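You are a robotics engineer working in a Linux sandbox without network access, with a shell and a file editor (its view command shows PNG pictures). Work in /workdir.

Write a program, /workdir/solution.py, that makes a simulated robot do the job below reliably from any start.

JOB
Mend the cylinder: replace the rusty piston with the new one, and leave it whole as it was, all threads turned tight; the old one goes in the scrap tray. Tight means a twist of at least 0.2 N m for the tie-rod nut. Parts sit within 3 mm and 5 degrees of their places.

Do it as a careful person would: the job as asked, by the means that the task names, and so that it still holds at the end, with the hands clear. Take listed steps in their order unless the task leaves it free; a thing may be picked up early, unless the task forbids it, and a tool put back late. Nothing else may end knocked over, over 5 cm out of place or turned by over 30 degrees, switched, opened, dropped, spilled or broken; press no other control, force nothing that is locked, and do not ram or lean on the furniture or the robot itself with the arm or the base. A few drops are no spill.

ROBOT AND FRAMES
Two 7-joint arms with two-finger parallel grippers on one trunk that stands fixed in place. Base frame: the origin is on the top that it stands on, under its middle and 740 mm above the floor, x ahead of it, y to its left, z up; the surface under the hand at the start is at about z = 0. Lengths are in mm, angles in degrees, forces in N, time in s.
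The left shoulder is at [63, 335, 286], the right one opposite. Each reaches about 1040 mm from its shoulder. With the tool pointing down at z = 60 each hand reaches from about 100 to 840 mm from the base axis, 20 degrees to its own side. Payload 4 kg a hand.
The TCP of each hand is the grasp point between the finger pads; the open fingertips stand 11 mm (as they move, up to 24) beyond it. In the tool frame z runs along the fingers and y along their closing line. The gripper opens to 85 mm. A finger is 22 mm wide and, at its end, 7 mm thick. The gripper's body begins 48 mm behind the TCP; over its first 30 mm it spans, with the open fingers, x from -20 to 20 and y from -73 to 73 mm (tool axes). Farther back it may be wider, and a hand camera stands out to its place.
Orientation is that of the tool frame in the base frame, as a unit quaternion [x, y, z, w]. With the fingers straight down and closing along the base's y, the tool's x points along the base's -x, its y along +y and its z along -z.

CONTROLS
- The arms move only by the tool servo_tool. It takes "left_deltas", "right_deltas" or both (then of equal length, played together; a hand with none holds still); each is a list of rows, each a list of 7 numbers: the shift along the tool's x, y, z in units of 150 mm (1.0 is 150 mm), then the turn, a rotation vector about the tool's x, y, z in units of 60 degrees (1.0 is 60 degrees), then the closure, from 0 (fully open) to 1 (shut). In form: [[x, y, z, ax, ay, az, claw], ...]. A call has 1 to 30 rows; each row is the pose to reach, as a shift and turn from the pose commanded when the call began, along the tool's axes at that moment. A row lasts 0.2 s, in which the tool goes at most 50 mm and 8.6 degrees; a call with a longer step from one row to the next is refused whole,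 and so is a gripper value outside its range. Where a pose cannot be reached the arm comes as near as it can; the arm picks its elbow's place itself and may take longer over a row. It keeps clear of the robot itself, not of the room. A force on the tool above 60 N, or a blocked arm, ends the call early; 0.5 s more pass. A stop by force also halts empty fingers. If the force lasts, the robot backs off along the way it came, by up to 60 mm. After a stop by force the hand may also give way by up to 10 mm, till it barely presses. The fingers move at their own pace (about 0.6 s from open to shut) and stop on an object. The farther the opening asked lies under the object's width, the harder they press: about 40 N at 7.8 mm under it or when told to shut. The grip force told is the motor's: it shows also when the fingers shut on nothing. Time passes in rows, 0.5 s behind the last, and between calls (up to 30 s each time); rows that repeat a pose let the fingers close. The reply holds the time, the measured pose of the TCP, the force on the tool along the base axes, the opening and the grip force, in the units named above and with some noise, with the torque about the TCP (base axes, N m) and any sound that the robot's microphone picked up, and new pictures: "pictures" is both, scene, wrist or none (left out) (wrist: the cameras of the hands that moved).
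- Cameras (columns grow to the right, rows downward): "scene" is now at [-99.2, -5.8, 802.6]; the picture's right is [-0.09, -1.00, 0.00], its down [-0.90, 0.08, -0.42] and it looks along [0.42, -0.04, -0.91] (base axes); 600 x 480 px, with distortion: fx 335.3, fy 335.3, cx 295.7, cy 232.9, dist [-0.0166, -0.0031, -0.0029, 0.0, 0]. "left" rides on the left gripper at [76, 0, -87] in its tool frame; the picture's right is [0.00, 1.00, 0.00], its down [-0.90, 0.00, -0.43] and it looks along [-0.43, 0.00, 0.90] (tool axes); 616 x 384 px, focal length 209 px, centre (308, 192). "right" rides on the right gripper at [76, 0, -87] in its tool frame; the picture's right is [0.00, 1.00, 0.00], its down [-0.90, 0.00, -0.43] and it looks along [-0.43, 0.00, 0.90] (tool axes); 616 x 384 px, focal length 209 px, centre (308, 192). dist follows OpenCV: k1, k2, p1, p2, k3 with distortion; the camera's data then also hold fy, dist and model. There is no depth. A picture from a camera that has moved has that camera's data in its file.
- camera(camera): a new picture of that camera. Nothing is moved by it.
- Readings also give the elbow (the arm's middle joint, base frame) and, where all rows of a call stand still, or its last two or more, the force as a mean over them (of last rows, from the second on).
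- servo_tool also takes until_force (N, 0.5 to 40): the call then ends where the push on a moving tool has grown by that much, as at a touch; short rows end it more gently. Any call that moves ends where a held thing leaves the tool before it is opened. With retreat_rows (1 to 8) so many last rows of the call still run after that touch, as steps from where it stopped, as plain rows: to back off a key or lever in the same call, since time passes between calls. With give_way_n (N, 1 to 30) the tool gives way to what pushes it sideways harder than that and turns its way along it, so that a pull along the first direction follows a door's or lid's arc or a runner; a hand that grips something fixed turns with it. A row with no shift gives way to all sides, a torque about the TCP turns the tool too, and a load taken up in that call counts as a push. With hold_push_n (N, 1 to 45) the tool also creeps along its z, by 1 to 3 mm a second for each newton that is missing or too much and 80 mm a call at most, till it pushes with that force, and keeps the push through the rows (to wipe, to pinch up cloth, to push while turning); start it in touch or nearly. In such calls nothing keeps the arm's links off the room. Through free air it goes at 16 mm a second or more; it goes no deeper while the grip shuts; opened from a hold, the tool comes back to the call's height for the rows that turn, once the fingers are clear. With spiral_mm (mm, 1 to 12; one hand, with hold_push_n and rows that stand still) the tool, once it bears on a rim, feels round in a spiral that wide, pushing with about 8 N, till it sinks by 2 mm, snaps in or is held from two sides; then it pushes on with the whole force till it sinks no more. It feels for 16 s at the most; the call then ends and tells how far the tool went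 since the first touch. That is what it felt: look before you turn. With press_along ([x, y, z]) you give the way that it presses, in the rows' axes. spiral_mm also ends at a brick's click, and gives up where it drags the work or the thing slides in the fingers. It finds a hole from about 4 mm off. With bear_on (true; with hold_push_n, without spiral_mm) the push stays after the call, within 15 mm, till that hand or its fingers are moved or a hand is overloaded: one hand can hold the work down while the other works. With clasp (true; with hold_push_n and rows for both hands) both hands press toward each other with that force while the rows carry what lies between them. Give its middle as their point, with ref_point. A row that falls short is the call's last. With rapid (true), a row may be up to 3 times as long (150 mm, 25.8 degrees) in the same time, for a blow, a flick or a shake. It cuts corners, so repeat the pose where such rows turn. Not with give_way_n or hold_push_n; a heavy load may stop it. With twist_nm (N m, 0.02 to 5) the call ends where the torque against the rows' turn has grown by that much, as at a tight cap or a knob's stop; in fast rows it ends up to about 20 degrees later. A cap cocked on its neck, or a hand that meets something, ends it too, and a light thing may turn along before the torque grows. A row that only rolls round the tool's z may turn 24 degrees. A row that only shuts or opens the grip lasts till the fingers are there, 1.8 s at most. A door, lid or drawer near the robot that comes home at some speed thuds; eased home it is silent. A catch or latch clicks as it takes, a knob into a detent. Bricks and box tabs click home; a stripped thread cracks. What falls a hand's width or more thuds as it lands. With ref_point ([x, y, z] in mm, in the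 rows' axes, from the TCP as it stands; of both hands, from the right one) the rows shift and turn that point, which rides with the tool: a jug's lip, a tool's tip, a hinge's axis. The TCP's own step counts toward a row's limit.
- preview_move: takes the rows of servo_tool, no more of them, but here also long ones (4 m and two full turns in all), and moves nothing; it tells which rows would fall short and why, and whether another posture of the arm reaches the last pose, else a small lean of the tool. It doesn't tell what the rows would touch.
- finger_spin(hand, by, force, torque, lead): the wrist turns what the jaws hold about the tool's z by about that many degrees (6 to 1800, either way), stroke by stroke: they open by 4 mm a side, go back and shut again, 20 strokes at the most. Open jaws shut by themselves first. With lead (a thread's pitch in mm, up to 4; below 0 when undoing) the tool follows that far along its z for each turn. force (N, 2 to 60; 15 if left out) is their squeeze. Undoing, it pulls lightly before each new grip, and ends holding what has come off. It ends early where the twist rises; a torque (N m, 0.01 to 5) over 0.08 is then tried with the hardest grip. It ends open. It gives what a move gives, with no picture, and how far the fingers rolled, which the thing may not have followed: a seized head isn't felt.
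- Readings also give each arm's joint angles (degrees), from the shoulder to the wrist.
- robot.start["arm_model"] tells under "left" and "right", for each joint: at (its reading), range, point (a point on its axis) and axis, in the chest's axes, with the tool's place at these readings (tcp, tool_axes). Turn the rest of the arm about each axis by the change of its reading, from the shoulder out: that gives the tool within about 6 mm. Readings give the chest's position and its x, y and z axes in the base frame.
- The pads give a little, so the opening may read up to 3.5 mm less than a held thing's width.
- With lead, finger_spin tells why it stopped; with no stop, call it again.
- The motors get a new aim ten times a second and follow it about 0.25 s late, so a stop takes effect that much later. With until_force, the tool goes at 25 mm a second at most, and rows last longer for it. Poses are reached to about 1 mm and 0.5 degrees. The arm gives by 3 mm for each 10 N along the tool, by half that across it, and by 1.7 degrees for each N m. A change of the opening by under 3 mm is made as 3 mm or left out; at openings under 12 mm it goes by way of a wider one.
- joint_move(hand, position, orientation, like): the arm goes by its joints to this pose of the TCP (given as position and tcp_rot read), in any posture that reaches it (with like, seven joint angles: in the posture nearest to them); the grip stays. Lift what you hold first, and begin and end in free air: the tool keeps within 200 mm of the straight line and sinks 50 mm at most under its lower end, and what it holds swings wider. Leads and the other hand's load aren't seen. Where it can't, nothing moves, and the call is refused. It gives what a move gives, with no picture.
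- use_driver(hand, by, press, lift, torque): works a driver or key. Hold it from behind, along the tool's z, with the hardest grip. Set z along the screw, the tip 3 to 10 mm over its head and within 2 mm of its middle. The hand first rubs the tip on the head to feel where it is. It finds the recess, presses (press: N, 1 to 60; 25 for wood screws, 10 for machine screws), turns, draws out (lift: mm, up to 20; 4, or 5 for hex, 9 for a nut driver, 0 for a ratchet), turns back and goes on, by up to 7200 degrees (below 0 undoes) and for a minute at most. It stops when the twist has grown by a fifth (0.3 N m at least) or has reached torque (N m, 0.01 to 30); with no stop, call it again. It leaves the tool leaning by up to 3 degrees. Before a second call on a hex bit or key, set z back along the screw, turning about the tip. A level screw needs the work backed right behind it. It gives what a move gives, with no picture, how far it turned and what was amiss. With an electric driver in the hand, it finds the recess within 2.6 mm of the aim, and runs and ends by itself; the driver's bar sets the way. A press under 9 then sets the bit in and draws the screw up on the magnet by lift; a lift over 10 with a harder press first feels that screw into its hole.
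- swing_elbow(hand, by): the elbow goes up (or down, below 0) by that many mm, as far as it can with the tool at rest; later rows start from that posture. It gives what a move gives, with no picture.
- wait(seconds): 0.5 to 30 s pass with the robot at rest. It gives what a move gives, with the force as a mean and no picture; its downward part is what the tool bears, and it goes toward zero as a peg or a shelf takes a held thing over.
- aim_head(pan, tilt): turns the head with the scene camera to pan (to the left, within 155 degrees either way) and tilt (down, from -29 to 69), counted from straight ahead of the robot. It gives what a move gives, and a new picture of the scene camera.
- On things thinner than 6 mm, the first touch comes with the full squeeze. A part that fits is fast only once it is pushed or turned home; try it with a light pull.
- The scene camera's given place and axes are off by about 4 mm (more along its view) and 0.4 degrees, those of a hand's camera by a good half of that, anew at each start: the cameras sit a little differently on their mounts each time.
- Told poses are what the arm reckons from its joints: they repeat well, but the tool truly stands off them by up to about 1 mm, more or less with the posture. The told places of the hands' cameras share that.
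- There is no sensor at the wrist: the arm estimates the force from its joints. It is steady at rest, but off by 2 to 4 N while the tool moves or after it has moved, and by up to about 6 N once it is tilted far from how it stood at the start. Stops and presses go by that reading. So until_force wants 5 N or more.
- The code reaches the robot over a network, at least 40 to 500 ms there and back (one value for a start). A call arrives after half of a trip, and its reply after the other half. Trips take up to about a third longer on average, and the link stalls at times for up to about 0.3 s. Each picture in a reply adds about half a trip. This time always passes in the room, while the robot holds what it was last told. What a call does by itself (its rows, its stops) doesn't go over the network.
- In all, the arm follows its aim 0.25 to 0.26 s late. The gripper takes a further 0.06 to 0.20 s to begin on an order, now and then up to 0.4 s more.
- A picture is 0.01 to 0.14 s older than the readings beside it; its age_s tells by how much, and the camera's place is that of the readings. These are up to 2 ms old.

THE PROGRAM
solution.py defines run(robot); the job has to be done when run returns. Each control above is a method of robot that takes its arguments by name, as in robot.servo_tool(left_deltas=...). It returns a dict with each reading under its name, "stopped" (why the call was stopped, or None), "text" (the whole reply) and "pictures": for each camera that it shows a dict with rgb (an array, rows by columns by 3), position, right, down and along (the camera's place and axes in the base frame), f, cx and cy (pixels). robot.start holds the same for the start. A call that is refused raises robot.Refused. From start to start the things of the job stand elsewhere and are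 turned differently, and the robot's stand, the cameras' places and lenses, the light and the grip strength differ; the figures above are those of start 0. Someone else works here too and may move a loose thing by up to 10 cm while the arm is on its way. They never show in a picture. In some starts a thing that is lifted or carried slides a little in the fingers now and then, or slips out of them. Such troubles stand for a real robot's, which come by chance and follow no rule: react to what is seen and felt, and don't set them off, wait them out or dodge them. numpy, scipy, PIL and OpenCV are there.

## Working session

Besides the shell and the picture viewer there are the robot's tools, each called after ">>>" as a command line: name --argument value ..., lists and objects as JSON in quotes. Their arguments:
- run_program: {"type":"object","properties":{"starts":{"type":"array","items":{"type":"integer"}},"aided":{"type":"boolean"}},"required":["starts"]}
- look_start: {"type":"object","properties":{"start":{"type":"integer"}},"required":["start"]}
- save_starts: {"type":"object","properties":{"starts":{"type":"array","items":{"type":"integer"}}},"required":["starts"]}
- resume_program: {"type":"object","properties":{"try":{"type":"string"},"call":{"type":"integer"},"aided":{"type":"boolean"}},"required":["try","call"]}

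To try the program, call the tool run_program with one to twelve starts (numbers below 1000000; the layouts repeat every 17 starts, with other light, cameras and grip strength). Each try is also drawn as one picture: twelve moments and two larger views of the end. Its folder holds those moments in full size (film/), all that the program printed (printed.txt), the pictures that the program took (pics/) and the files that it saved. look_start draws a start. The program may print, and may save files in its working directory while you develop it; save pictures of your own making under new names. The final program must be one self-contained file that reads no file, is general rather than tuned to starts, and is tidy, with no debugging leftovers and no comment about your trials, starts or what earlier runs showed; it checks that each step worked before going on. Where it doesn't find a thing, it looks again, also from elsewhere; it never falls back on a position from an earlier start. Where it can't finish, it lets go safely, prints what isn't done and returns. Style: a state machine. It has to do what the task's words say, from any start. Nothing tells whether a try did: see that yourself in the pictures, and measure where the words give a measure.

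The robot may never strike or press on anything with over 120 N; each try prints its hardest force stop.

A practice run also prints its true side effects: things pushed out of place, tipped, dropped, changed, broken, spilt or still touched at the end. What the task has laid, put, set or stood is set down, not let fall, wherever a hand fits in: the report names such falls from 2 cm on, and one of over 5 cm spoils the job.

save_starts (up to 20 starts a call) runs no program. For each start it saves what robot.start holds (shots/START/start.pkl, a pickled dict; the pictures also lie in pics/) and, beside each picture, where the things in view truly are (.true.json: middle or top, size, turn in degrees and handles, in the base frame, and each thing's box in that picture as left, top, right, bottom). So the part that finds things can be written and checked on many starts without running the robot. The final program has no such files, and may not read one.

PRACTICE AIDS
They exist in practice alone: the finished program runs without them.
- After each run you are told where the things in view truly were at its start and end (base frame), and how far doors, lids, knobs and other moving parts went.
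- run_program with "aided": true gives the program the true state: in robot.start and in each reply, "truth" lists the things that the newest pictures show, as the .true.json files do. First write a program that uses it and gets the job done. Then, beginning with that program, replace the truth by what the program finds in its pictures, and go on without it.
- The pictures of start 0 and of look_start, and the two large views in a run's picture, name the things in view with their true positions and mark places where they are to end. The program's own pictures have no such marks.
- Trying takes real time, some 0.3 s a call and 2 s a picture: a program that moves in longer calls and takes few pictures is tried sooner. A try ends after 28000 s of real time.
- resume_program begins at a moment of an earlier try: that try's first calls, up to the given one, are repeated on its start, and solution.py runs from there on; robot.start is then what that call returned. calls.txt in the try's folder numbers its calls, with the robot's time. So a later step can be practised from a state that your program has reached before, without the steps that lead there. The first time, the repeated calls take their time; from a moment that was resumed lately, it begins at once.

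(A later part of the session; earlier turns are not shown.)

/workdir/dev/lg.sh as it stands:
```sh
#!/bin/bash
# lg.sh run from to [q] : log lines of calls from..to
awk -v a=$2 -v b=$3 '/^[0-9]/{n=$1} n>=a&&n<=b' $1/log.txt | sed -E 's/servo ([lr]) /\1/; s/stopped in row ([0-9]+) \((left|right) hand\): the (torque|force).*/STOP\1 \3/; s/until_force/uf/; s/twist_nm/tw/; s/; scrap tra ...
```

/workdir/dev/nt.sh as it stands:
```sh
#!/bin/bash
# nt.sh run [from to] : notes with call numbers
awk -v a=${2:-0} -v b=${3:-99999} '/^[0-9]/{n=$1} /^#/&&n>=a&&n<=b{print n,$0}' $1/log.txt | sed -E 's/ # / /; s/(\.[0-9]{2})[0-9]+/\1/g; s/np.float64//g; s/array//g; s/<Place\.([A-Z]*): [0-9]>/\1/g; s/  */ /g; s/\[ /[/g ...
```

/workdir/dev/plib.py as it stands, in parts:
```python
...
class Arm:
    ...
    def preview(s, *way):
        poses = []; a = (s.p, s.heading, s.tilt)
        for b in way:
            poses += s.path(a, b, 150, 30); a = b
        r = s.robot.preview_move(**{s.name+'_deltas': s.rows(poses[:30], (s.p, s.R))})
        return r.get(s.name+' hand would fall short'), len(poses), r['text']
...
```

```bash
cd /workdir; cat > dev/lc.sh <<'E'
#!/bin/bash
# lc.sh run from to : compact log
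W=400 /workdir/dev/lg.sh $1 $2 $3 $4 | sed -E 's/ c-?[0-9.]* F/ F/; s/ Mz [-0-9.]*//; s/np.float64//g; s/array//g; s/ t[0-9.]+ ([lr])/ \1/; s/  +/ /g' | grep -vE "^[0-9]+ preview.* ok|tint|^[0-9]+ cam|STATE|^ T " | cut -c1-${W:-150}
E
chmod +x dev/lc.sh; W=130 dev/nt.sh runs/027_start187 242 500 | grep -E "righting|PRINT|STATE (SCRAP|FIT)|astray"; dev/lc.sh runs/027_start187 455 484; echo; dev/lc.sh runs/027_start189 368 400
```

```text
242 PRINT scrap_piston: the part has slipped out of the fingers
253 astray 0.24 [197.16 88.97 0 ] ((107.79), 133.78)
268 astray 0.7 [291.68 -20.15 0 ] ((106.21), -32.78)
273 righting 106.22 0.0 [291.68 -20.15 22.02 -32.79 12 0 ] [50.8 -207.59 67 69.02 12 0 ]
280 PRINT retrieve: the arm falls short
283 PRINT recover: the part has slipped out of the fingers
294 astray 0.71 [227 -211.62 0 ] ((106.51), -3.63)
303 astray 0.75 [227.12 -212.3 0.3 ] ((106.50), -3.41)
309 righting 106.5 0.0 [227.12 -212.3 22.17 -183.42 0 0 ] [350.8 -243.59 67 -103.12 0 0 ]
332 astray 0.74 [354.11 -245.84 0 ] ((106.61), 79.53)
334 righting 106.61 94.0 [354.11 -245.84 21.96 79.54 -32 0 ] [362.8 -231.59 67 -101.67 62 0 ]
354 STATE SCRAP_PISTON
367 PRINT scrap_piston: the part has slipped out of the fingers
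378 astray 0.2 [249.61 60.35 0.17] ((113.53), 7.24)
394 astray 0.66 [429.32 -70.66 0 ] ((105.99), -5.30)
403 astray 0.71 [429.28 -70.55 0 ] ((106.41), -3.68)
409 righting 106.42 0.0 [429.28 -70.55 21.91 -183.68 0 0 ] [350.8 -243.59 67 -103.12 0 0 ]
434 astray 0.76 [350.62 -245.17 0.01] ((106.38), 75.34)
436 righting 106.38 94.0 [350.62 -245.17 21.93 75.35 -32 0 ] [362.8 -231.59 67 -101.67 62 0 ]
456 STATE SCRAP_PISTON
475 STATE FIT_PISTON
494 STATE FIT_HEAD
455 l n=16 o=66 p 363.4 -231.6 170.1 h38.2 t11.9 F 0 -3 0.9 w 66.1 0 
# examine [ 363.51 -232.06] 3 [(([ 366.25, -224.01]), 0, 0, <Place.BENCH: 2>), (([ 366.75, -223.63]), 0, 0, <Place.BENCH: 2>), (([ 365.59, -223.54]), 
459 l n=16 o=36 p 366.1 -224.4 189.7 h-60.8 t0.2 F 0.9 -1.9 0.4 w 36 0 
461 l n=2 o=36 p 367.1 -223.1 130.4 h-61.3 t0 F 2.8 -0.7 -0.7 w 36 0.1 
463 l n=1 o=36 p 365.9 -224 125.3 h-60.8 t-0 F 1.1 -1.8 0.4 w 36 0 
464 luf=9 n=12 o=36 p 366 -224.1 66.9 h-60.8 t-0 F 0.4 -1.8 1 w 36 0.1 
465 l n=2 o=6 p 366 -224 67 h-60.8 t-0 F 0.1 -1.9 1.3 w 16.1 46.2 
466 luf=20 n=3 o=6 p 366.6 -224.1 81.6 h-60.7 t-0 F 1.9 -1.6 -3.4 w 16.1 46.4 
467 l n=7 o=6 p 365.4 -224.4 214.6 h-60.9 t-0 F -0.1 -1.6 -3.6 w 16.1 46.8 
468 l n=12 o=6 p 210.8 150.4 216.2 h-129.9 t-0.1 F 1.9 -1.5 -0.4 w 16.1 46.2 
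# tray depth 66.38
470 l n=1 o=6 p 210.9 149.3 215.3 h-129.9 t0 F 1.3 -0.2 -1.2 w 16.1 46.5 
471 l n=5 o=6 p 210.4 149.8 116.3 h-129.9 t0 F 1.8 -1.5 -2.8 w 16.1 46.7 
472 luf=9 n=7 o=6 p 211 150.1 85.6 h-129.9 t0 F 0.4 -2 -1.4 w 16.1 46.3 
473 luf=7 n=30 o=6 p 211.1 149.8 71 h-129.9 t0 F 2.5 -2 -0.7 w 16.1 46.1 STOP9 force
474 l n=2 o=26 p 211.1 149.8 71 h-129.9 t0 F 2.5 -1.9 2.4 w 25.9 0 
475 l n=3 o=26 p 210.4 150.1 129.2 h-129.9 t-0 F 2.7 -1.5 -0.3 w 25.9 0.1 
478 l n=20 o=36 p 176.9 -277 189.7 h-39.4 t-0.2 F 2 -1.5 0.8 w 36 0.1 
480 l n=2 o=36 p 186.3 -282.2 130.3 h-39 t0.3 F 1.7 -0.7 1.2 w 36 0 
482 l n=1 o=36 p 185.1 -282.6 125.1 h-39 t-0.1 F 1 0.1 0.6 w 36 0.1 
483 luf=9 n=12 o=36 p 185 -282.1 66.4 h-39 t-0.1 F 0.3 -1.9 1 w 36 0 
484 l n=2 o=6 p 185.1 -282.1 66.5 h-39 t-0.1 F 1.3 -1.6 0.6 w 16.1 44.6 

368 r n=16 o=66 p 147 209.5 170 h80.8 t0.1 F 1.5 -1.3 0.3 w 65.9 0.1 
371 r n=16 o=66 p 146.4 210.1 169.7 h-178.9 t-0.1 F 0.8 -0.2 0.4 w 65.9 0.1 
# examine [146.24 209.93] 3 []
# astray 0.44 [146.57 211.13 47.77] ((0.6437235099063051), 2.83661839125377)
374 r n=30 o=85 p 428.5 -382.8 366.7 h51.4 t-0 F 0.9 0.2 -0.3 w 85.1 0 
375 r n=10 o=85 p 278.7 -539.7 392.7 h-0.2 t-0.1 F 0.3 0 0.3 w 85.1 0.1 
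376 t982.5 joint r p 278.5 -539.7 392.6 h-0.1 t-0.2 F 0.1 0.5 0 w 85.1 0.1 
# righting 0 0 [146.57 211.13 114.77 -27.16 -12. 0. ] [ 374.12 30.43 67. -123.64 -12. 0. ]
379 l n=26 o=33 p 146.2 211.6 173.1 h-27.3 t-12.2 F 2.2 -1.1 -0.3 w 32.6 0 
380 luf=9 n=12 o=33 p 145.9 211.1 114.8 h-27.3 t-12.3 F 1.3 -0.4 -1.1 w 32.6 0.1 
381 l n=2 o=6 p 146.1 211.1 114.9 h-27.5 t-12.1 F 2 -0.7 -1.6 w 15.9 43.9 
382 luf=20 n=18 o=6 p 146.8 211.7 201.2 h-27.3 t-12.2 F 2.4 0.8 -4.7 w 15.9 44.1 
383 l n=1 o=6 p 146 211.1 215.3 h-27.3 t-12.2 F 1.3 1.7 -5.2 w 15.9 43.8 
384 l n=13 o=6 p 375.9 31.2 215.6 h-123.5 t-12.2 F 0.7 1.6 -2.4 w 15.9 43.8 
385 l n=6 o=6 p 374.6 31.5 112.5 h-123.5 t-12.3 F 1 0.2 -2.9 w 15.9 43.8 
386 luf=9 n=7 o=6 p 375.1 31.4 85 h-123.6 t-12.2 F 0.8 1.3 -0.9 w 15.9 43.8 STOP7 force
# PRINT retrieve: something is in the way of the rusty piston
387 l n=7 o=6 p 375.7 31.6 214.6 h-123.5 t-12.2 F 1.3 1.4 -3 w 15.9 42.9 
389 l n=15 o=6 p 336.5 438.7 214.5 h-58.6 t-12.2 F 2.3 0.3 -5.2 w 15.9 44 
390 l n=6 o=6 p 337.4 438 111.5 h-58.9 t-12.2 F 1.5 1.8 -2.2 w 15.9 43.8 
391 luf=9 n=7 o=6 p 337.3 438.2 84.9 h-58.8 t-12.2 F 3 2.6 -2.3 w 15.9 43.6 STOP7 force
# PRINT recover: something is in the way of the rusty piston
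392 l n=7 o=6 p 337.3 438.9 214.9 h-58.8 t-12.1 F 2.4 2.5 -4.1 w 15.9 44.1 
394 l n=8 o=6 p 277.9 306.1 214.7 h-6.2 t-12.2 F 2.5 0.7 -3.8 w 15.9 44 
395 l n=6 o=6 p 277.8 306.4 111.9 h-6.2 t-11.7 F 1.4 1.8 -3.7 w 15.9 43.4 
396 luf=9 n=7 o=6 p 278.7 305.9 84.7 h-6.1 t-11.7 F 2.6 1.5 -2.5 w 15.9 44 STOP7 force
# PRINT recover: something is in the way of the rusty piston
397 l n=7 o=6 p 278.8 305.9 215.4 h-6.1 t-11.7 F 2.1 -0.8 -3.6 w 15.9 44.1 
# DROP piston
399 l n=22 o=6 p 396.7 261.5 214.6 h-122.9 t-11.7 F -0.3 2.1 0.1 w 6.3 0.1 heard: thud, thud
# PRINT recover: the part has slipped out of the fingers
```

```bash
cd /workdir; ls; ls dev dev/src; wc -l dev/src/*; cat dev/build.sh; cat dev/src/a_head.py
```

```text
dev
pics
runs
shots
solution.py
start0
dev:
build.sh
data.py
ed.py
exp.sh
falls.py
kin.py
lc.sh
lg.sh
lib0.py
mock.py
mont.py
nt.sh
offline.py
pic.py
plib.py
pp.sh
probe1.py
see.py
sm.sh
src
src_bak1
src_bak2

dev/src:
a_head.py
b_lie.py
b_see.py
c_arm.py
d_job.py
z_dev.py
z_drop.py
  114 dev/src/a_head.py
  131 dev/src/b_lie.py
  333 dev/src/b_see.py
  259 dev/src/c_arm.py
  813 dev/src/d_job.py
  111 dev/src/z_dev.py
   36 dev/src/z_drop.py
 1797 total
#!/bin/bash
# build.sh dev | final | drop "QUOTA" "CHANCE"
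cd /workdir/dev/src
if [ "$1" = final ]; then
  cat a_head.py b_see.py b_lie.py c_arm.py d_job.py | grep -vE '^\s*note\(' > /workdir/solution.py
else
  cat a_head.py b_see.py b_lie.py c_arm.py d_job.py z_dev.py > /workdir/solution.py
fi
if [ "$1" = drop ]; then
  cat z_drop.py >> /workdir/solution.py
  echo "QUOTA, CHANCE = dict($2), dict($3)" >> /workdir/solution.py
fi
python3 -m py_compile /workdir/solution.py && python3 -m pyflakes /workdir/solution.py 2>/dev/null; wc -l /workdir/solution.py; rm -rf /workdir/__pycache__
"""Mends an air cylinder: takes off the four nuts and the head, puts the rusty piston in the scrap
tray, fits the new one, and puts the head and the nuts back.

Lengths are in mm and angles in degrees, in the robot's base frame; the bench top is z = 0.
"""
from contextlib import suppress
from dataclasses import dataclass, replace
from enum import Enum, auto
from functools import cache
from itertools import combinations, product

import cv2
import numpy as np
from scipy import ndimage
from scipy.optimize import least_squares
from scipy.spatial.transform import Rotation


@dataclass(frozen=True)
class Kind:
    """The measures of a part; heights count from its foot."""
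    radius: float       # of its outline from above
    height: float
    width: float        # where it is gripped
    grip: float         # height at which it is gripped
    seat: float         # z of its foot when it is fitted
    drums: tuple        # its round sections, as (from, to, radius)
    bore: float         # radius of the hole through them
    leans: tuple        # angles off the upright at which it tends to come to rest
    poise: float        # height at which it is gripped to be stood up again
    perch: tuple        # the levels between which it can lodge on the cylinder


NUT = Kind(radius=13, height=28, width=25, grip=21, seat=94, drums=((0, 17, 7.5), (17, 28, 12.4)),
           bore=4.1, leans=(0, 74, 90, 180), poise=22, perch=(88, 104))
HEAD = Kind(radius=60, height=36, width=32, grip=31.5, seat=74, drums=((20, 36, 16),),
            bore=8.3, leans=(0, 25), poise=31.5, perch=(74, 134))
PISTON = Kind(radius=31, height=100, width=16, grip=67, seat=30, drums=((0, 24, 30.5), (24, 100, 8)),
              bore=0, leans=(0, 85, 107), poise=50, perch=(30, 80))
NUT_BORE, NUT_RIM = 4.1, 12.3
PLATE_Z, HOLE, GLAND, GLAND_BORE = 20., 4.5, 16., 8.3
DISC_Z, DISC = 24., 30.3
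ROD_SPACING, ROD_TOP, PITCH = 62., 104., 1.25
TRAY_FLOOR, TRAY_RIM = 4., 30.

PINCH = 13.             # from the TCP to the part of the pads that holds things
SHOULDER_Z, UPPER_ARM, FOREARM, WRIST = 286., 421., 314., 309.5 + PINCH
MAST = [((-30., 0.), 70., 100.), ((-40., 0.), 25., 800.)]     # as columns of (place, radius, top)
LEEWAY = 12.            # between a hand and the rest of the robot
TILTS = (0, -12, 12, -22, 22, -32, 32)
STEEP_TILTS = (-38, 45, 62)     # for standing a part up
ROLLS = (0, -40, 40, -80, 80, -120, 120, -160, 160)
CARRY = 148.            # level of a carried part's foot
TRAVEL = 170.           # level of the empty hand's pads
PARKED = np.array([280., 540., 390.])   # place of the left hand when it is out of the way
WIDE = 66.              # opening with which the hand's camera looks round
TALLEST = 280.          # of the things on the bench
THREAD = 2200.          # turn of a nut from its seat to the end of the thread
SEATED = 60.            # turn off its seat within which a nut may already be tight
TIGHT = .3              # N m that a nut has to withstand: more than is asked, as the reading is noisy
MOST_STEPS, MOST_FAILURES = 150, 10


class Hindered(Exception):
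    """A step did not work."""


class OutOfReach(Hindered):
    """The arm at work has no way to move a part."""

    def __init__(self, part):
        super().__init__(f'the {part.name} is out of reach')
        self.part = part


class Dropped(Exception):
    """The part has left the fingers."""


def wrap(angle, period=360.):
    return (angle + period / 2) % period - period / 2


def bearing(v):
    return float(np.degrees(np.arctan2(v[1], v[0])))


def unit(angle):
    a = np.radians(angle)
    return np.stack([np.cos(a), np.sin(a)], -1)


def turned(v, angle):
    return v[0] * unit(angle) + v[1] * unit(angle + 90)


def span(a, b):
    return np.linalg.norm(np.asarray(a)[..., :2] - np.asarray(b)[..., :2], axis=-1)


def at(xy, z):
    xy = np.asarray(xy, float)[..., :2]
    return np.concatenate([xy, np.broadcast_to(z, xy.shape[:-1])[..., None]], -1)


def patch(centre, half, pitch):
    steps = np.arange(-half, half + 1, pitch)
    return np.asarray(centre)[:2] + np.stack(np.meshgrid(steps, steps), -1).reshape(-1, 2)


def corners(centre, turn):
    """The places of the four tie rods, crosswise."""
    return np.asarray(centre)[:2] + ROD_SPACING / np.sqrt(2) * unit(turn + np.array([45, 225, 135, 315]))
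```

```bash
cd /workdir; cat dev/src/b_see.py
```

```text
# ---------------------------------------------------------------- pictures

def contrast(a, b):
    return (a - b) / (a + b + 8)


def redness(rgb):
    r, g, b = np.moveaxis(rgb, -1, 0)
    return (contrast(r, g) > .2) & (contrast(r, g) > 1.5 * contrast(g, b))


def yellowness(rgb):
    r, g, b = np.moveaxis(rgb, -1, 0)
    return (contrast(g, b) > .31) & (abs(contrast(r, g) - .06) < .055)


def balanced(rgb):
    """The picture with its colour cast taken out: its greyish parts become grey."""
    logs = np.log(cv2.blur(rgb, (5, 5))[::4, ::4].reshape(-1, 3) + 1)
    tints = logs - logs.mean(1, keepdims=True)
    lit = (logs.mean(1) > np.log(70)) & (logs.max(1) < np.log(240))
    cast = np.zeros(3, np.float32)
    for tolerance in (.4, .2, .12):
        greyish = lit & (np.ptp(tints - cast, axis=1) < tolerance)
        if greyish.sum() > 200:
            cast = np.median(tints[greyish], 0)
    return rgb * np.exp(-cast)


class View:
    """A picture with its camera's geometry, and the hand that hides a part of it."""

    def __init__(self, picture, mount=(0.,) * 6, pose=None, opening=0.):
        self.picture, self.pose, self.opening = picture, pose, opening
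        self.rgb = balanced(np.asarray(picture['rgb'], np.float32))
        self.focal = np.array([picture['f'], picture.get('fy', picture['f'])], float)
        self.middle = np.array([picture['cx'], picture['cy']], float) - .5
        self.dist = picture['dist'] if 'dist' in picture else [0.] * 5
        self.remounted(mount)

    def remounted(self, mount):
        """Shifts and turns the camera from its told place, in its own axes."""
        axes = np.array([self.picture[key] for key in ('right', 'down', 'along')], float).T
        self.origin = np.array(self.picture['position'], float) + axes @ mount[:3]
        self.axes = axes @ Rotation.from_rotvec(mount[3:], degrees=True).as_matrix()
        return self

    def project(self, points):
        c = (np.asarray(points, float) - self.origin) @ self.axes
        depth = np.maximum(c[..., 2], 1e-3)
        x, y = np.clip(c[..., 0] / depth, -2, 2), np.clip(c[..., 1] / depth, -2, 2)
        k1, k2, p1, p2, k3 = self.dist
        rr = x * x + y * y
        gain = 1 + rr * (k1 + rr * (k2 + rr * k3))
        return np.stack([x * gain + 2 * p1 * x * y + p2 * (rr + 2 * x * x),
                         y * gain + p1 * (rr + 2 * y * y) + 2 * p2 * x * y], -1) * self.focal + self.middle

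    def pixel_size(self, point):
        return max(float((np.asarray(point) - self.origin) @ self.axes[:, 2]), 50.) / self.focal[0]

    def sample(self, points):
        """The colours at a two-dimensional array of points, and which of them can be seen."""
        uv = self.project(points).astype(np.float32)
        inside = ((uv > 0) & (uv < np.array(self.rgb.shape[1::-1]) - 1)).all(-1)
        colours = cv2.remap(self.rgb, uv[..., 0], uv[..., 1], cv2.INTER_CUBIC, borderMode=cv2.BORDER_REPLICATE)
        return np.maximum(colours, 1.), inside & ~self.behind_fingers(points)

    def behind_fingers(self, points):
        if self.pose is None:
            return np.zeros(points.shape[:-1], bool)
        tcp, axes = self.pose.tcp, self.pose.axes
        eye, ends = (self.origin - tcp) @ axes, (points - tcp) @ axes
        share = (eye[0] - 11) / np.maximum(eye[0] - ends[..., 0], 1e-3)
        _, y, z = np.moveaxis(eye + share[..., None] * (ends - eye), -1, 0)
        return (share < 1) & (z < 26) & ((abs(y) > self.opening / 2) | (z < -35))


class Plan:
    """A picture redrawn as seen from above on the level z."""

    def __init__(self, view, centre, z, half, pitch=None):
        self.pitch = pitch or .8 * view.pixel_size(at(centre, z))
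        self.xy = np.stack(self.grid(half), -1) + np.asarray(centre)[:2]
        self.rgb, self.seen = view.sample(at(self.xy, z))
        self.grey = self.rgb.mean(-1)
        smooth = cv2.GaussianBlur(np.log(self.rgb + 12), (0, 0), .7)
        self.slopes = np.gradient(smooth, axis=0), np.gradient(smooth, axis=1)

    def grid(self, half):
        count = int(half / self.pitch) + 2
        steps = np.arange(-count, count + 1) * self.pitch
        return np.meshgrid(steps, steps, indexing='ij')

    def mean(self, image, outer, inner=-1.):
        """The mean of an image over a disc or an annulus round each point."""
        r = np.hypot(*self.grid(outer))
        kernel = ((r <= outer) & (r > inner)).astype(np.float32)
        return cv2.filter2D(image.astype(np.float32), -1, kernel / kernel.sum())

    def plain(self):
        gx, gy = self.slopes
        return self.seen & (np.hypot(gx.mean(-1), gy.mean(-1)) < .035)

    def circle(self, radius):
        """How much of a circle's edge, from -1 to 1, lies round each point."""
        gx, gy = self.slopes
        xx, yy, xy = (gx * gx).mean(-1), (gy * gy).mean(-1), (gx * gy).mean(-1)
        weight = self.seen / (xx + yy + .025 ** 2)
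        x, y = self.grid(radius)
        ring = np.exp(-((np.hypot(x, y) - radius) / self.pitch) ** 2)
        turn = 2 * np.arctan2(y, x)
        return (cv2.filter2D((xx - yy) * weight, -1, ring * np.cos(turn) / ring.sum())
                + cv2.filter2D(2 * xy * weight, -1, ring * np.sin(turn) / ring.sum()))

    def peaks(self, score, least, apart, most):
        score, found = np.where(self.seen, score, -9.), []
        while len(found) < most and score.max() >= least:
            best = np.unravel_index(score.argmax(), score.shape)
            found.append((float(score[best]), self.xy[best]))
            score[span(self.xy, self.xy[best]) < apart] = -9.
        return found

    def best_square(self, score):
        """The place and turn at which the tie rods' pattern scores best, by its weaker two corners."""
        best = (-1., None, None)
        for turn in np.arange(0, 90, 1.5):
            shifted = [ndimage.shift(score, -c / self.pitch, order=1) for c in corners((0, 0), turn)]
            fit = np.sort(shifted, 0)[:2].mean(0)
            where = np.unravel_index(fit.argmax(), fit.shape)
            if fit[where] > best[0]:
                best = (float(fit[where]), self.xy[where], float(turn))
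        return best


DARK, LIGHT, NOT_RED = np.full(3, 1 / 3), np.full(3, -1 / 3), np.array([1., -1., 0.])


def fit_circle(view, centre, radius, inside=None, reach=1.5):
    """Fits a level circle to the edges near it; inside weighs the colours by how they rise outward.
    Gives the centre, the radius and the share of the circle that was found."""
    centre, size, rays = np.array(centre, float), radius, unit(np.arange(0, 360, 7.5))
    pixel = view.pixel_size(centre)
    for width in (reach + pixel, 1.5 * pixel, 1.2 * pixel):
        radii = size + np.arange(-width - pixel, width + pixel, pixel / 6)
        colours, seen = view.sample(at(centre[:2] + rays[:, None] * radii[:, None], centre[2]))
        slope = 6 * ndimage.gaussian_filter1d(colours, 3, axis=1, order=1)
        slope = np.sqrt((slope ** 2).mean(-1)) if inside is None else slope @ inside
        best = (slope * np.exp(-.5 * ((radii - size) / width) ** 2)).argmax(1)
        best = np.where(abs(np.arange(len(radii)) - best[:, None]) <= 4, slope, -np.inf).argmax(1)
        sharp = seen.all(1) & (slope[np.arange(len(rays)), best] > 3) & (best > 1) & (best < len(radii) - 2)
        if sharp.sum() < 10:
            return centre, size, 0.
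        terms, edges = np.c_[rays, np.ones(len(rays))][sharp], radii[best][sharp] - radius
        step = np.array([0, 0, size - radius])
        for scale in (4, 2, 1, .5, .35, .35):
            weighted = terms.T / (1 + ((terms @ step - edges) / (scale * pixel)) ** 2) ** 2
            step = np.linalg.solve(weighted @ terms + np.diag([.01, .01, .5]), weighted @ edges)
        centre[:2] += step[:2]
        size = radius + step[2]
    return centre, size, float((abs(terms @ step - edges) < .5 * pixel).sum() / len(rays))


# ---------------------------------------------------------------- finding things

def bench_plan(view, z, pitch=3.):
    return Plan(view, (230, 0), z, 600, pitch)


def within_reach(xy):
    return (xy[..., 0] > -60) & (xy[..., 0] < 520) & (abs(xy[..., 1]) < 560)


def cylinder_guesses(view):
    """Red patches of the head's size that do not lie on white paper, the likeliest first."""
    plan = bench_plan(view, HEAD.seat + PLATE_Z)
    red = redness(plan.rgb) & plan.seen
    paper = plan.grey > 1.45 * np.median(plan.grey[within_reach(plan.xy) & plan.plain()])
    score = plan.mean(red, 45) - 2 * plan.mean(red, 110, 70) - plan.mean(paper, 100, 60)
    return [xy for _, xy in plan.peaks(score * within_reach(plan.xy), .1, 80, 3)]


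def piston_guesses(views):
    """Pale discs on a plain ground, the likeliest first."""
    found = []
    for view in views:
        plan = bench_plan(view, DISC_Z, 2.5)
        pale = np.clip(3 * plan.mean(plan.rgb.min(-1), 26) / plan.mean(plan.grey, 62, 44) - 2, 0, 1)
        score = plan.circle(DISC) * pale * np.sqrt(plan.mean(plan.plain(), 62, 44).clip(0))
        found += plan.peaks(score * within_reach(plan.xy), .3, 30, 3)
    return [xy for _, xy in sorted(found, key=lambda f: -f[0])]


def bare_bench(view, near):
    """A plan of the bench and the mask of where nothing stands on it."""
    plan = bench_plan(view, 0)
    known = plan.plain() & (span(plan.xy, near) < 200) & ~yellowness(plan.rgb)
    ratio = np.log(plan.rgb / np.median(plan.rgb[known], 0))
    alike = plan.plain() & (abs(ratio.mean(-1)) < .33) & (np.ptp(ratio, axis=-1) < .2)
    alike = ndimage.binary_opening(ndimage.median_filter(alike, 3), iterations=3)
    labels, _ = ndimage.label(alike)
    return plan, np.isin(labels, labels[alike & known])


def tray_outline(view):
    """The corners of what shows of the yellow tray, or None."""
    plan = bench_plan(view, TRAY_RIM)
    yellow = ndimage.binary_opening(yellowness(plan.rgb) & plan.seen & within_reach(plan.xy), iterations=2)
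    labels, count = ndimage.label(ndimage.binary_dilation(yellow, iterations=3))
    areas = ndimage.sum(yellow, labels, np.arange(1, count + 1)) * plan.pitch ** 2
    if count == 0 or areas.max() < 9000:
        return None
    return cv2.boxPoints(cv2.minAreaRect(plan.xy[yellow & (labels == areas.argmax() + 1)].astype(np.float32)))


def depth_inside(box, xy):
    """How far points lie inside a rectangle with these corners; below 0 outside it."""
    sides = np.diff(box[:3], axis=0)
    lengths = np.linalg.norm(sides, axis=1)
    inside = lengths / 2 - abs((xy[..., :2] - box.mean(0)) @ sides.T / lengths)
    return inside.min(-1).clip(0) - np.linalg.norm(inside.clip(None, 0), axis=-1)


def nut_score(plan):
    pale = plan.rgb.min(-1)
    bore = contrast(plan.mean(pale, 10.5, 6), plan.mean(pale, 3))
    grey = plan.mean(pale, 10.5, 6) > .6 * plan.mean(plan.rgb.max(-1), 10.5, 6)
    return grey * np.clip(3 * bore, 0, 1) * (plan.circle(NUT_BORE) + plan.circle(NUT_RIM)) / 2


def sight_nuts(view, near, foot, reach):
    """The places of the upright nuts whose feet are on this level."""
    plan, found = Plan(view, near, foot + NUT.height, reach + 15), []
    for _, rough in plan.peaks(nut_score(plan), .4, 20, 6):
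        bore, _, bore_share = fit_circle(view, at(rough, foot + NUT.height), NUT_BORE, DARK)
        rim, size, rim_share = fit_circle(view, bore, NUT_RIM)
        if bore_share > .55 and rim_share > .33 and abs(size - NUT_RIM) < .9 and span(rim, bore) < 2:
            found.append(bore[:2])
    return found


def sight_pistons(view, near, foot, reach, rusty):
    """The places of the upright pistons of this colour whose feet are on this level."""
    plan, found = Plan(view, near, foot + DISC_Z, reach + 35), []
    for _, rough in plan.peaks(plan.circle(DISC), .4, 8, 4):
        centre, size, share = fit_circle(view, at(rough, foot + DISC_Z), DISC, None if rusty else LIGHT, 2.)
        r, _, b = np.median(plan.rgb[span(plan.xy, centre) < 25], 0)
        if share > .55 and abs(size - DISC) < 1.2 and (contrast(r, b) > .1) == rusty:
            found.append((share, centre[:2]))
    return [xy for _, xy in sorted(found, key=lambda f: -f[0])][:1]


def port_bearing(views, centre, turn, foot):
    """The side of the head on which the blue collar of its port shows, or None."""
    sides, blue = turn + 90. * np.arange(4), np.zeros(4)
    out, across = np.meshgrid(np.arange(45, 61), np.arange(-11, 12))
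    for view in views:
        for k, side in enumerate(sides):
            xy = centre[:2] + out[..., None] * unit(side) + across[..., None] * unit(side + 90)
            colours, seen = view.sample(at(xy, foot + 12))
            blue[k] += np.sort((contrast(colours[..., 2], colours[..., 0]) * seen).ravel())[-12:].mean()
    second, first = np.sort(blue)[-2:] / len(views)
    return float(wrap(sides[blue.argmax()])) if first > .07 and first > 1.6 * second else None


def sight_head(view, near, foot, reach):
    """The place of the head, right way up with its foot on this level, and its port's bearing; or None."""
    z = foot + PLATE_Z
    plan = Plan(view, near, z, reach + 45, 2.)
    for _, rough in plan.peaks(plan.mean(redness(plan.rgb) & plan.seen, 45), .35, 70, 3):
        close = Plan(view, rough, z, 70, 1.)
        red = (close.rgb[..., 0] - close.rgb[..., 1]).clip(0)
        hollow = contrast(close.mean(red, 9, 6), close.mean(red, 3)).clip(0, 1)
        _, centre, turn = close.best_square(hollow * close.circle(HOLE).clip(0))
        fits = [fit_circle(view, at(c, z), HOLE, NOT_RED, 2.) for c in corners(centre, turn)]
        holes, model = np.array([f[0][:2] for f in fits]), corners((0, 0), turn)
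        centre = holes.mean(0)
        x, y = (holes - centre).T
        turn += np.degrees((model[:, 0] * y - model[:, 1] * x).sum() / (model ** 2).sum())
        gland, _, share = fit_circle(view, at(centre, foot + HEAD.height), GLAND)
        port = port_bearing([view], centre, turn, foot)
        if (min(f[2] for f in fits) > .4 and span(holes, corners(centre, turn)).max() < 1.2
                and share > .5 and span(gland, centre) < 1.5 and port is not None):
            return centre, port
    return None


def sight_hold(view, kind):
    """How far the marks on a held part show from where they belong, along and across the hand; or None."""
    marks = {NUT: [((0, 0), NUT.height, NUT_BORE, DARK)],
             PISTON: [((0, 0), DISC_Z, DISC, None)],
             HEAD: [((ROD_SPACING / 2, side * ROD_SPACING / 2), PLATE_Z, HOLE, NOT_RED) for side in (-1, 1)]}
    pose, offsets = view.pose, []
    for mark, height, radius, inside in marks[kind]:
        place = pose.point + at(turned(mark, pose.heading), height - kind.grip)
        centre, size, share = fit_circle(view, place, radius, inside, 3.)
        if share < .22 or abs(size - radius) > 1.5:
            return None
        offsets.append(turned(centre - place, -pose.heading))
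    return np.array(offsets)


def sight_tie_nuts(view, near):
    """The cylinder's place and turn by the four nuts on it, or None."""
    plan = Plan(view, near, NUT.seat + NUT.height, 90)
    score, centre, turn = plan.best_square(nut_score(plan))
    return (centre, turn) if score > .35 else None


def calibrate(views, centre, turn):
    """The hand camera's true mount and the cylinder's place, from the nuts as seen from several sides.
    Gives the mount, the centre, the turn and the misfit in pixels."""
    top, sightings = NUT.seat + NUT.height, []
    for view in views:
        plan = Plan(view, centre, top, 70)
        score = plan.circle(NUT_BORE).clip(0) + plan.circle(NUT_RIM).clip(0)
        score = sum(ndimage.shift(score, -c / plan.pitch, order=1) for c in corners((0, 0), turn))
        for _, middle in plan.peaks(score * (span(plan.xy, centre) < 9), 1., 1, 1):
            for index, rough in enumerate(corners(middle, turn)):
                bore, size, share = fit_circle(view, at(rough, top), NUT_BORE, DARK)
                if share > .6 and abs(size - NUT_BORE) < .8:
                    sightings.append((view, index, view.project(bore)))
    if len(sightings) < 9:
        raise Hindered('the nuts are not seen well enough')

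    def misfit(x):
        nuts = at(corners(x[6:8], x[8]), top)
        errors = [view.remounted(x[:6]).project(nuts[index]) - pixel for view, index, pixel in sightings]
        return np.r_[np.concatenate(errors) / .15, x[:3] / 2.5, x[3:6] / .25]

    fit = least_squares(misfit, np.r_[np.zeros(6), centre, turn], loss='soft_l1', f_scale=2.)
    return fit.x[:6], fit.x[6:8], float(fit.x[8]), .15 * float(np.sqrt(np.mean(fit.fun[:-6] ** 2)))
```

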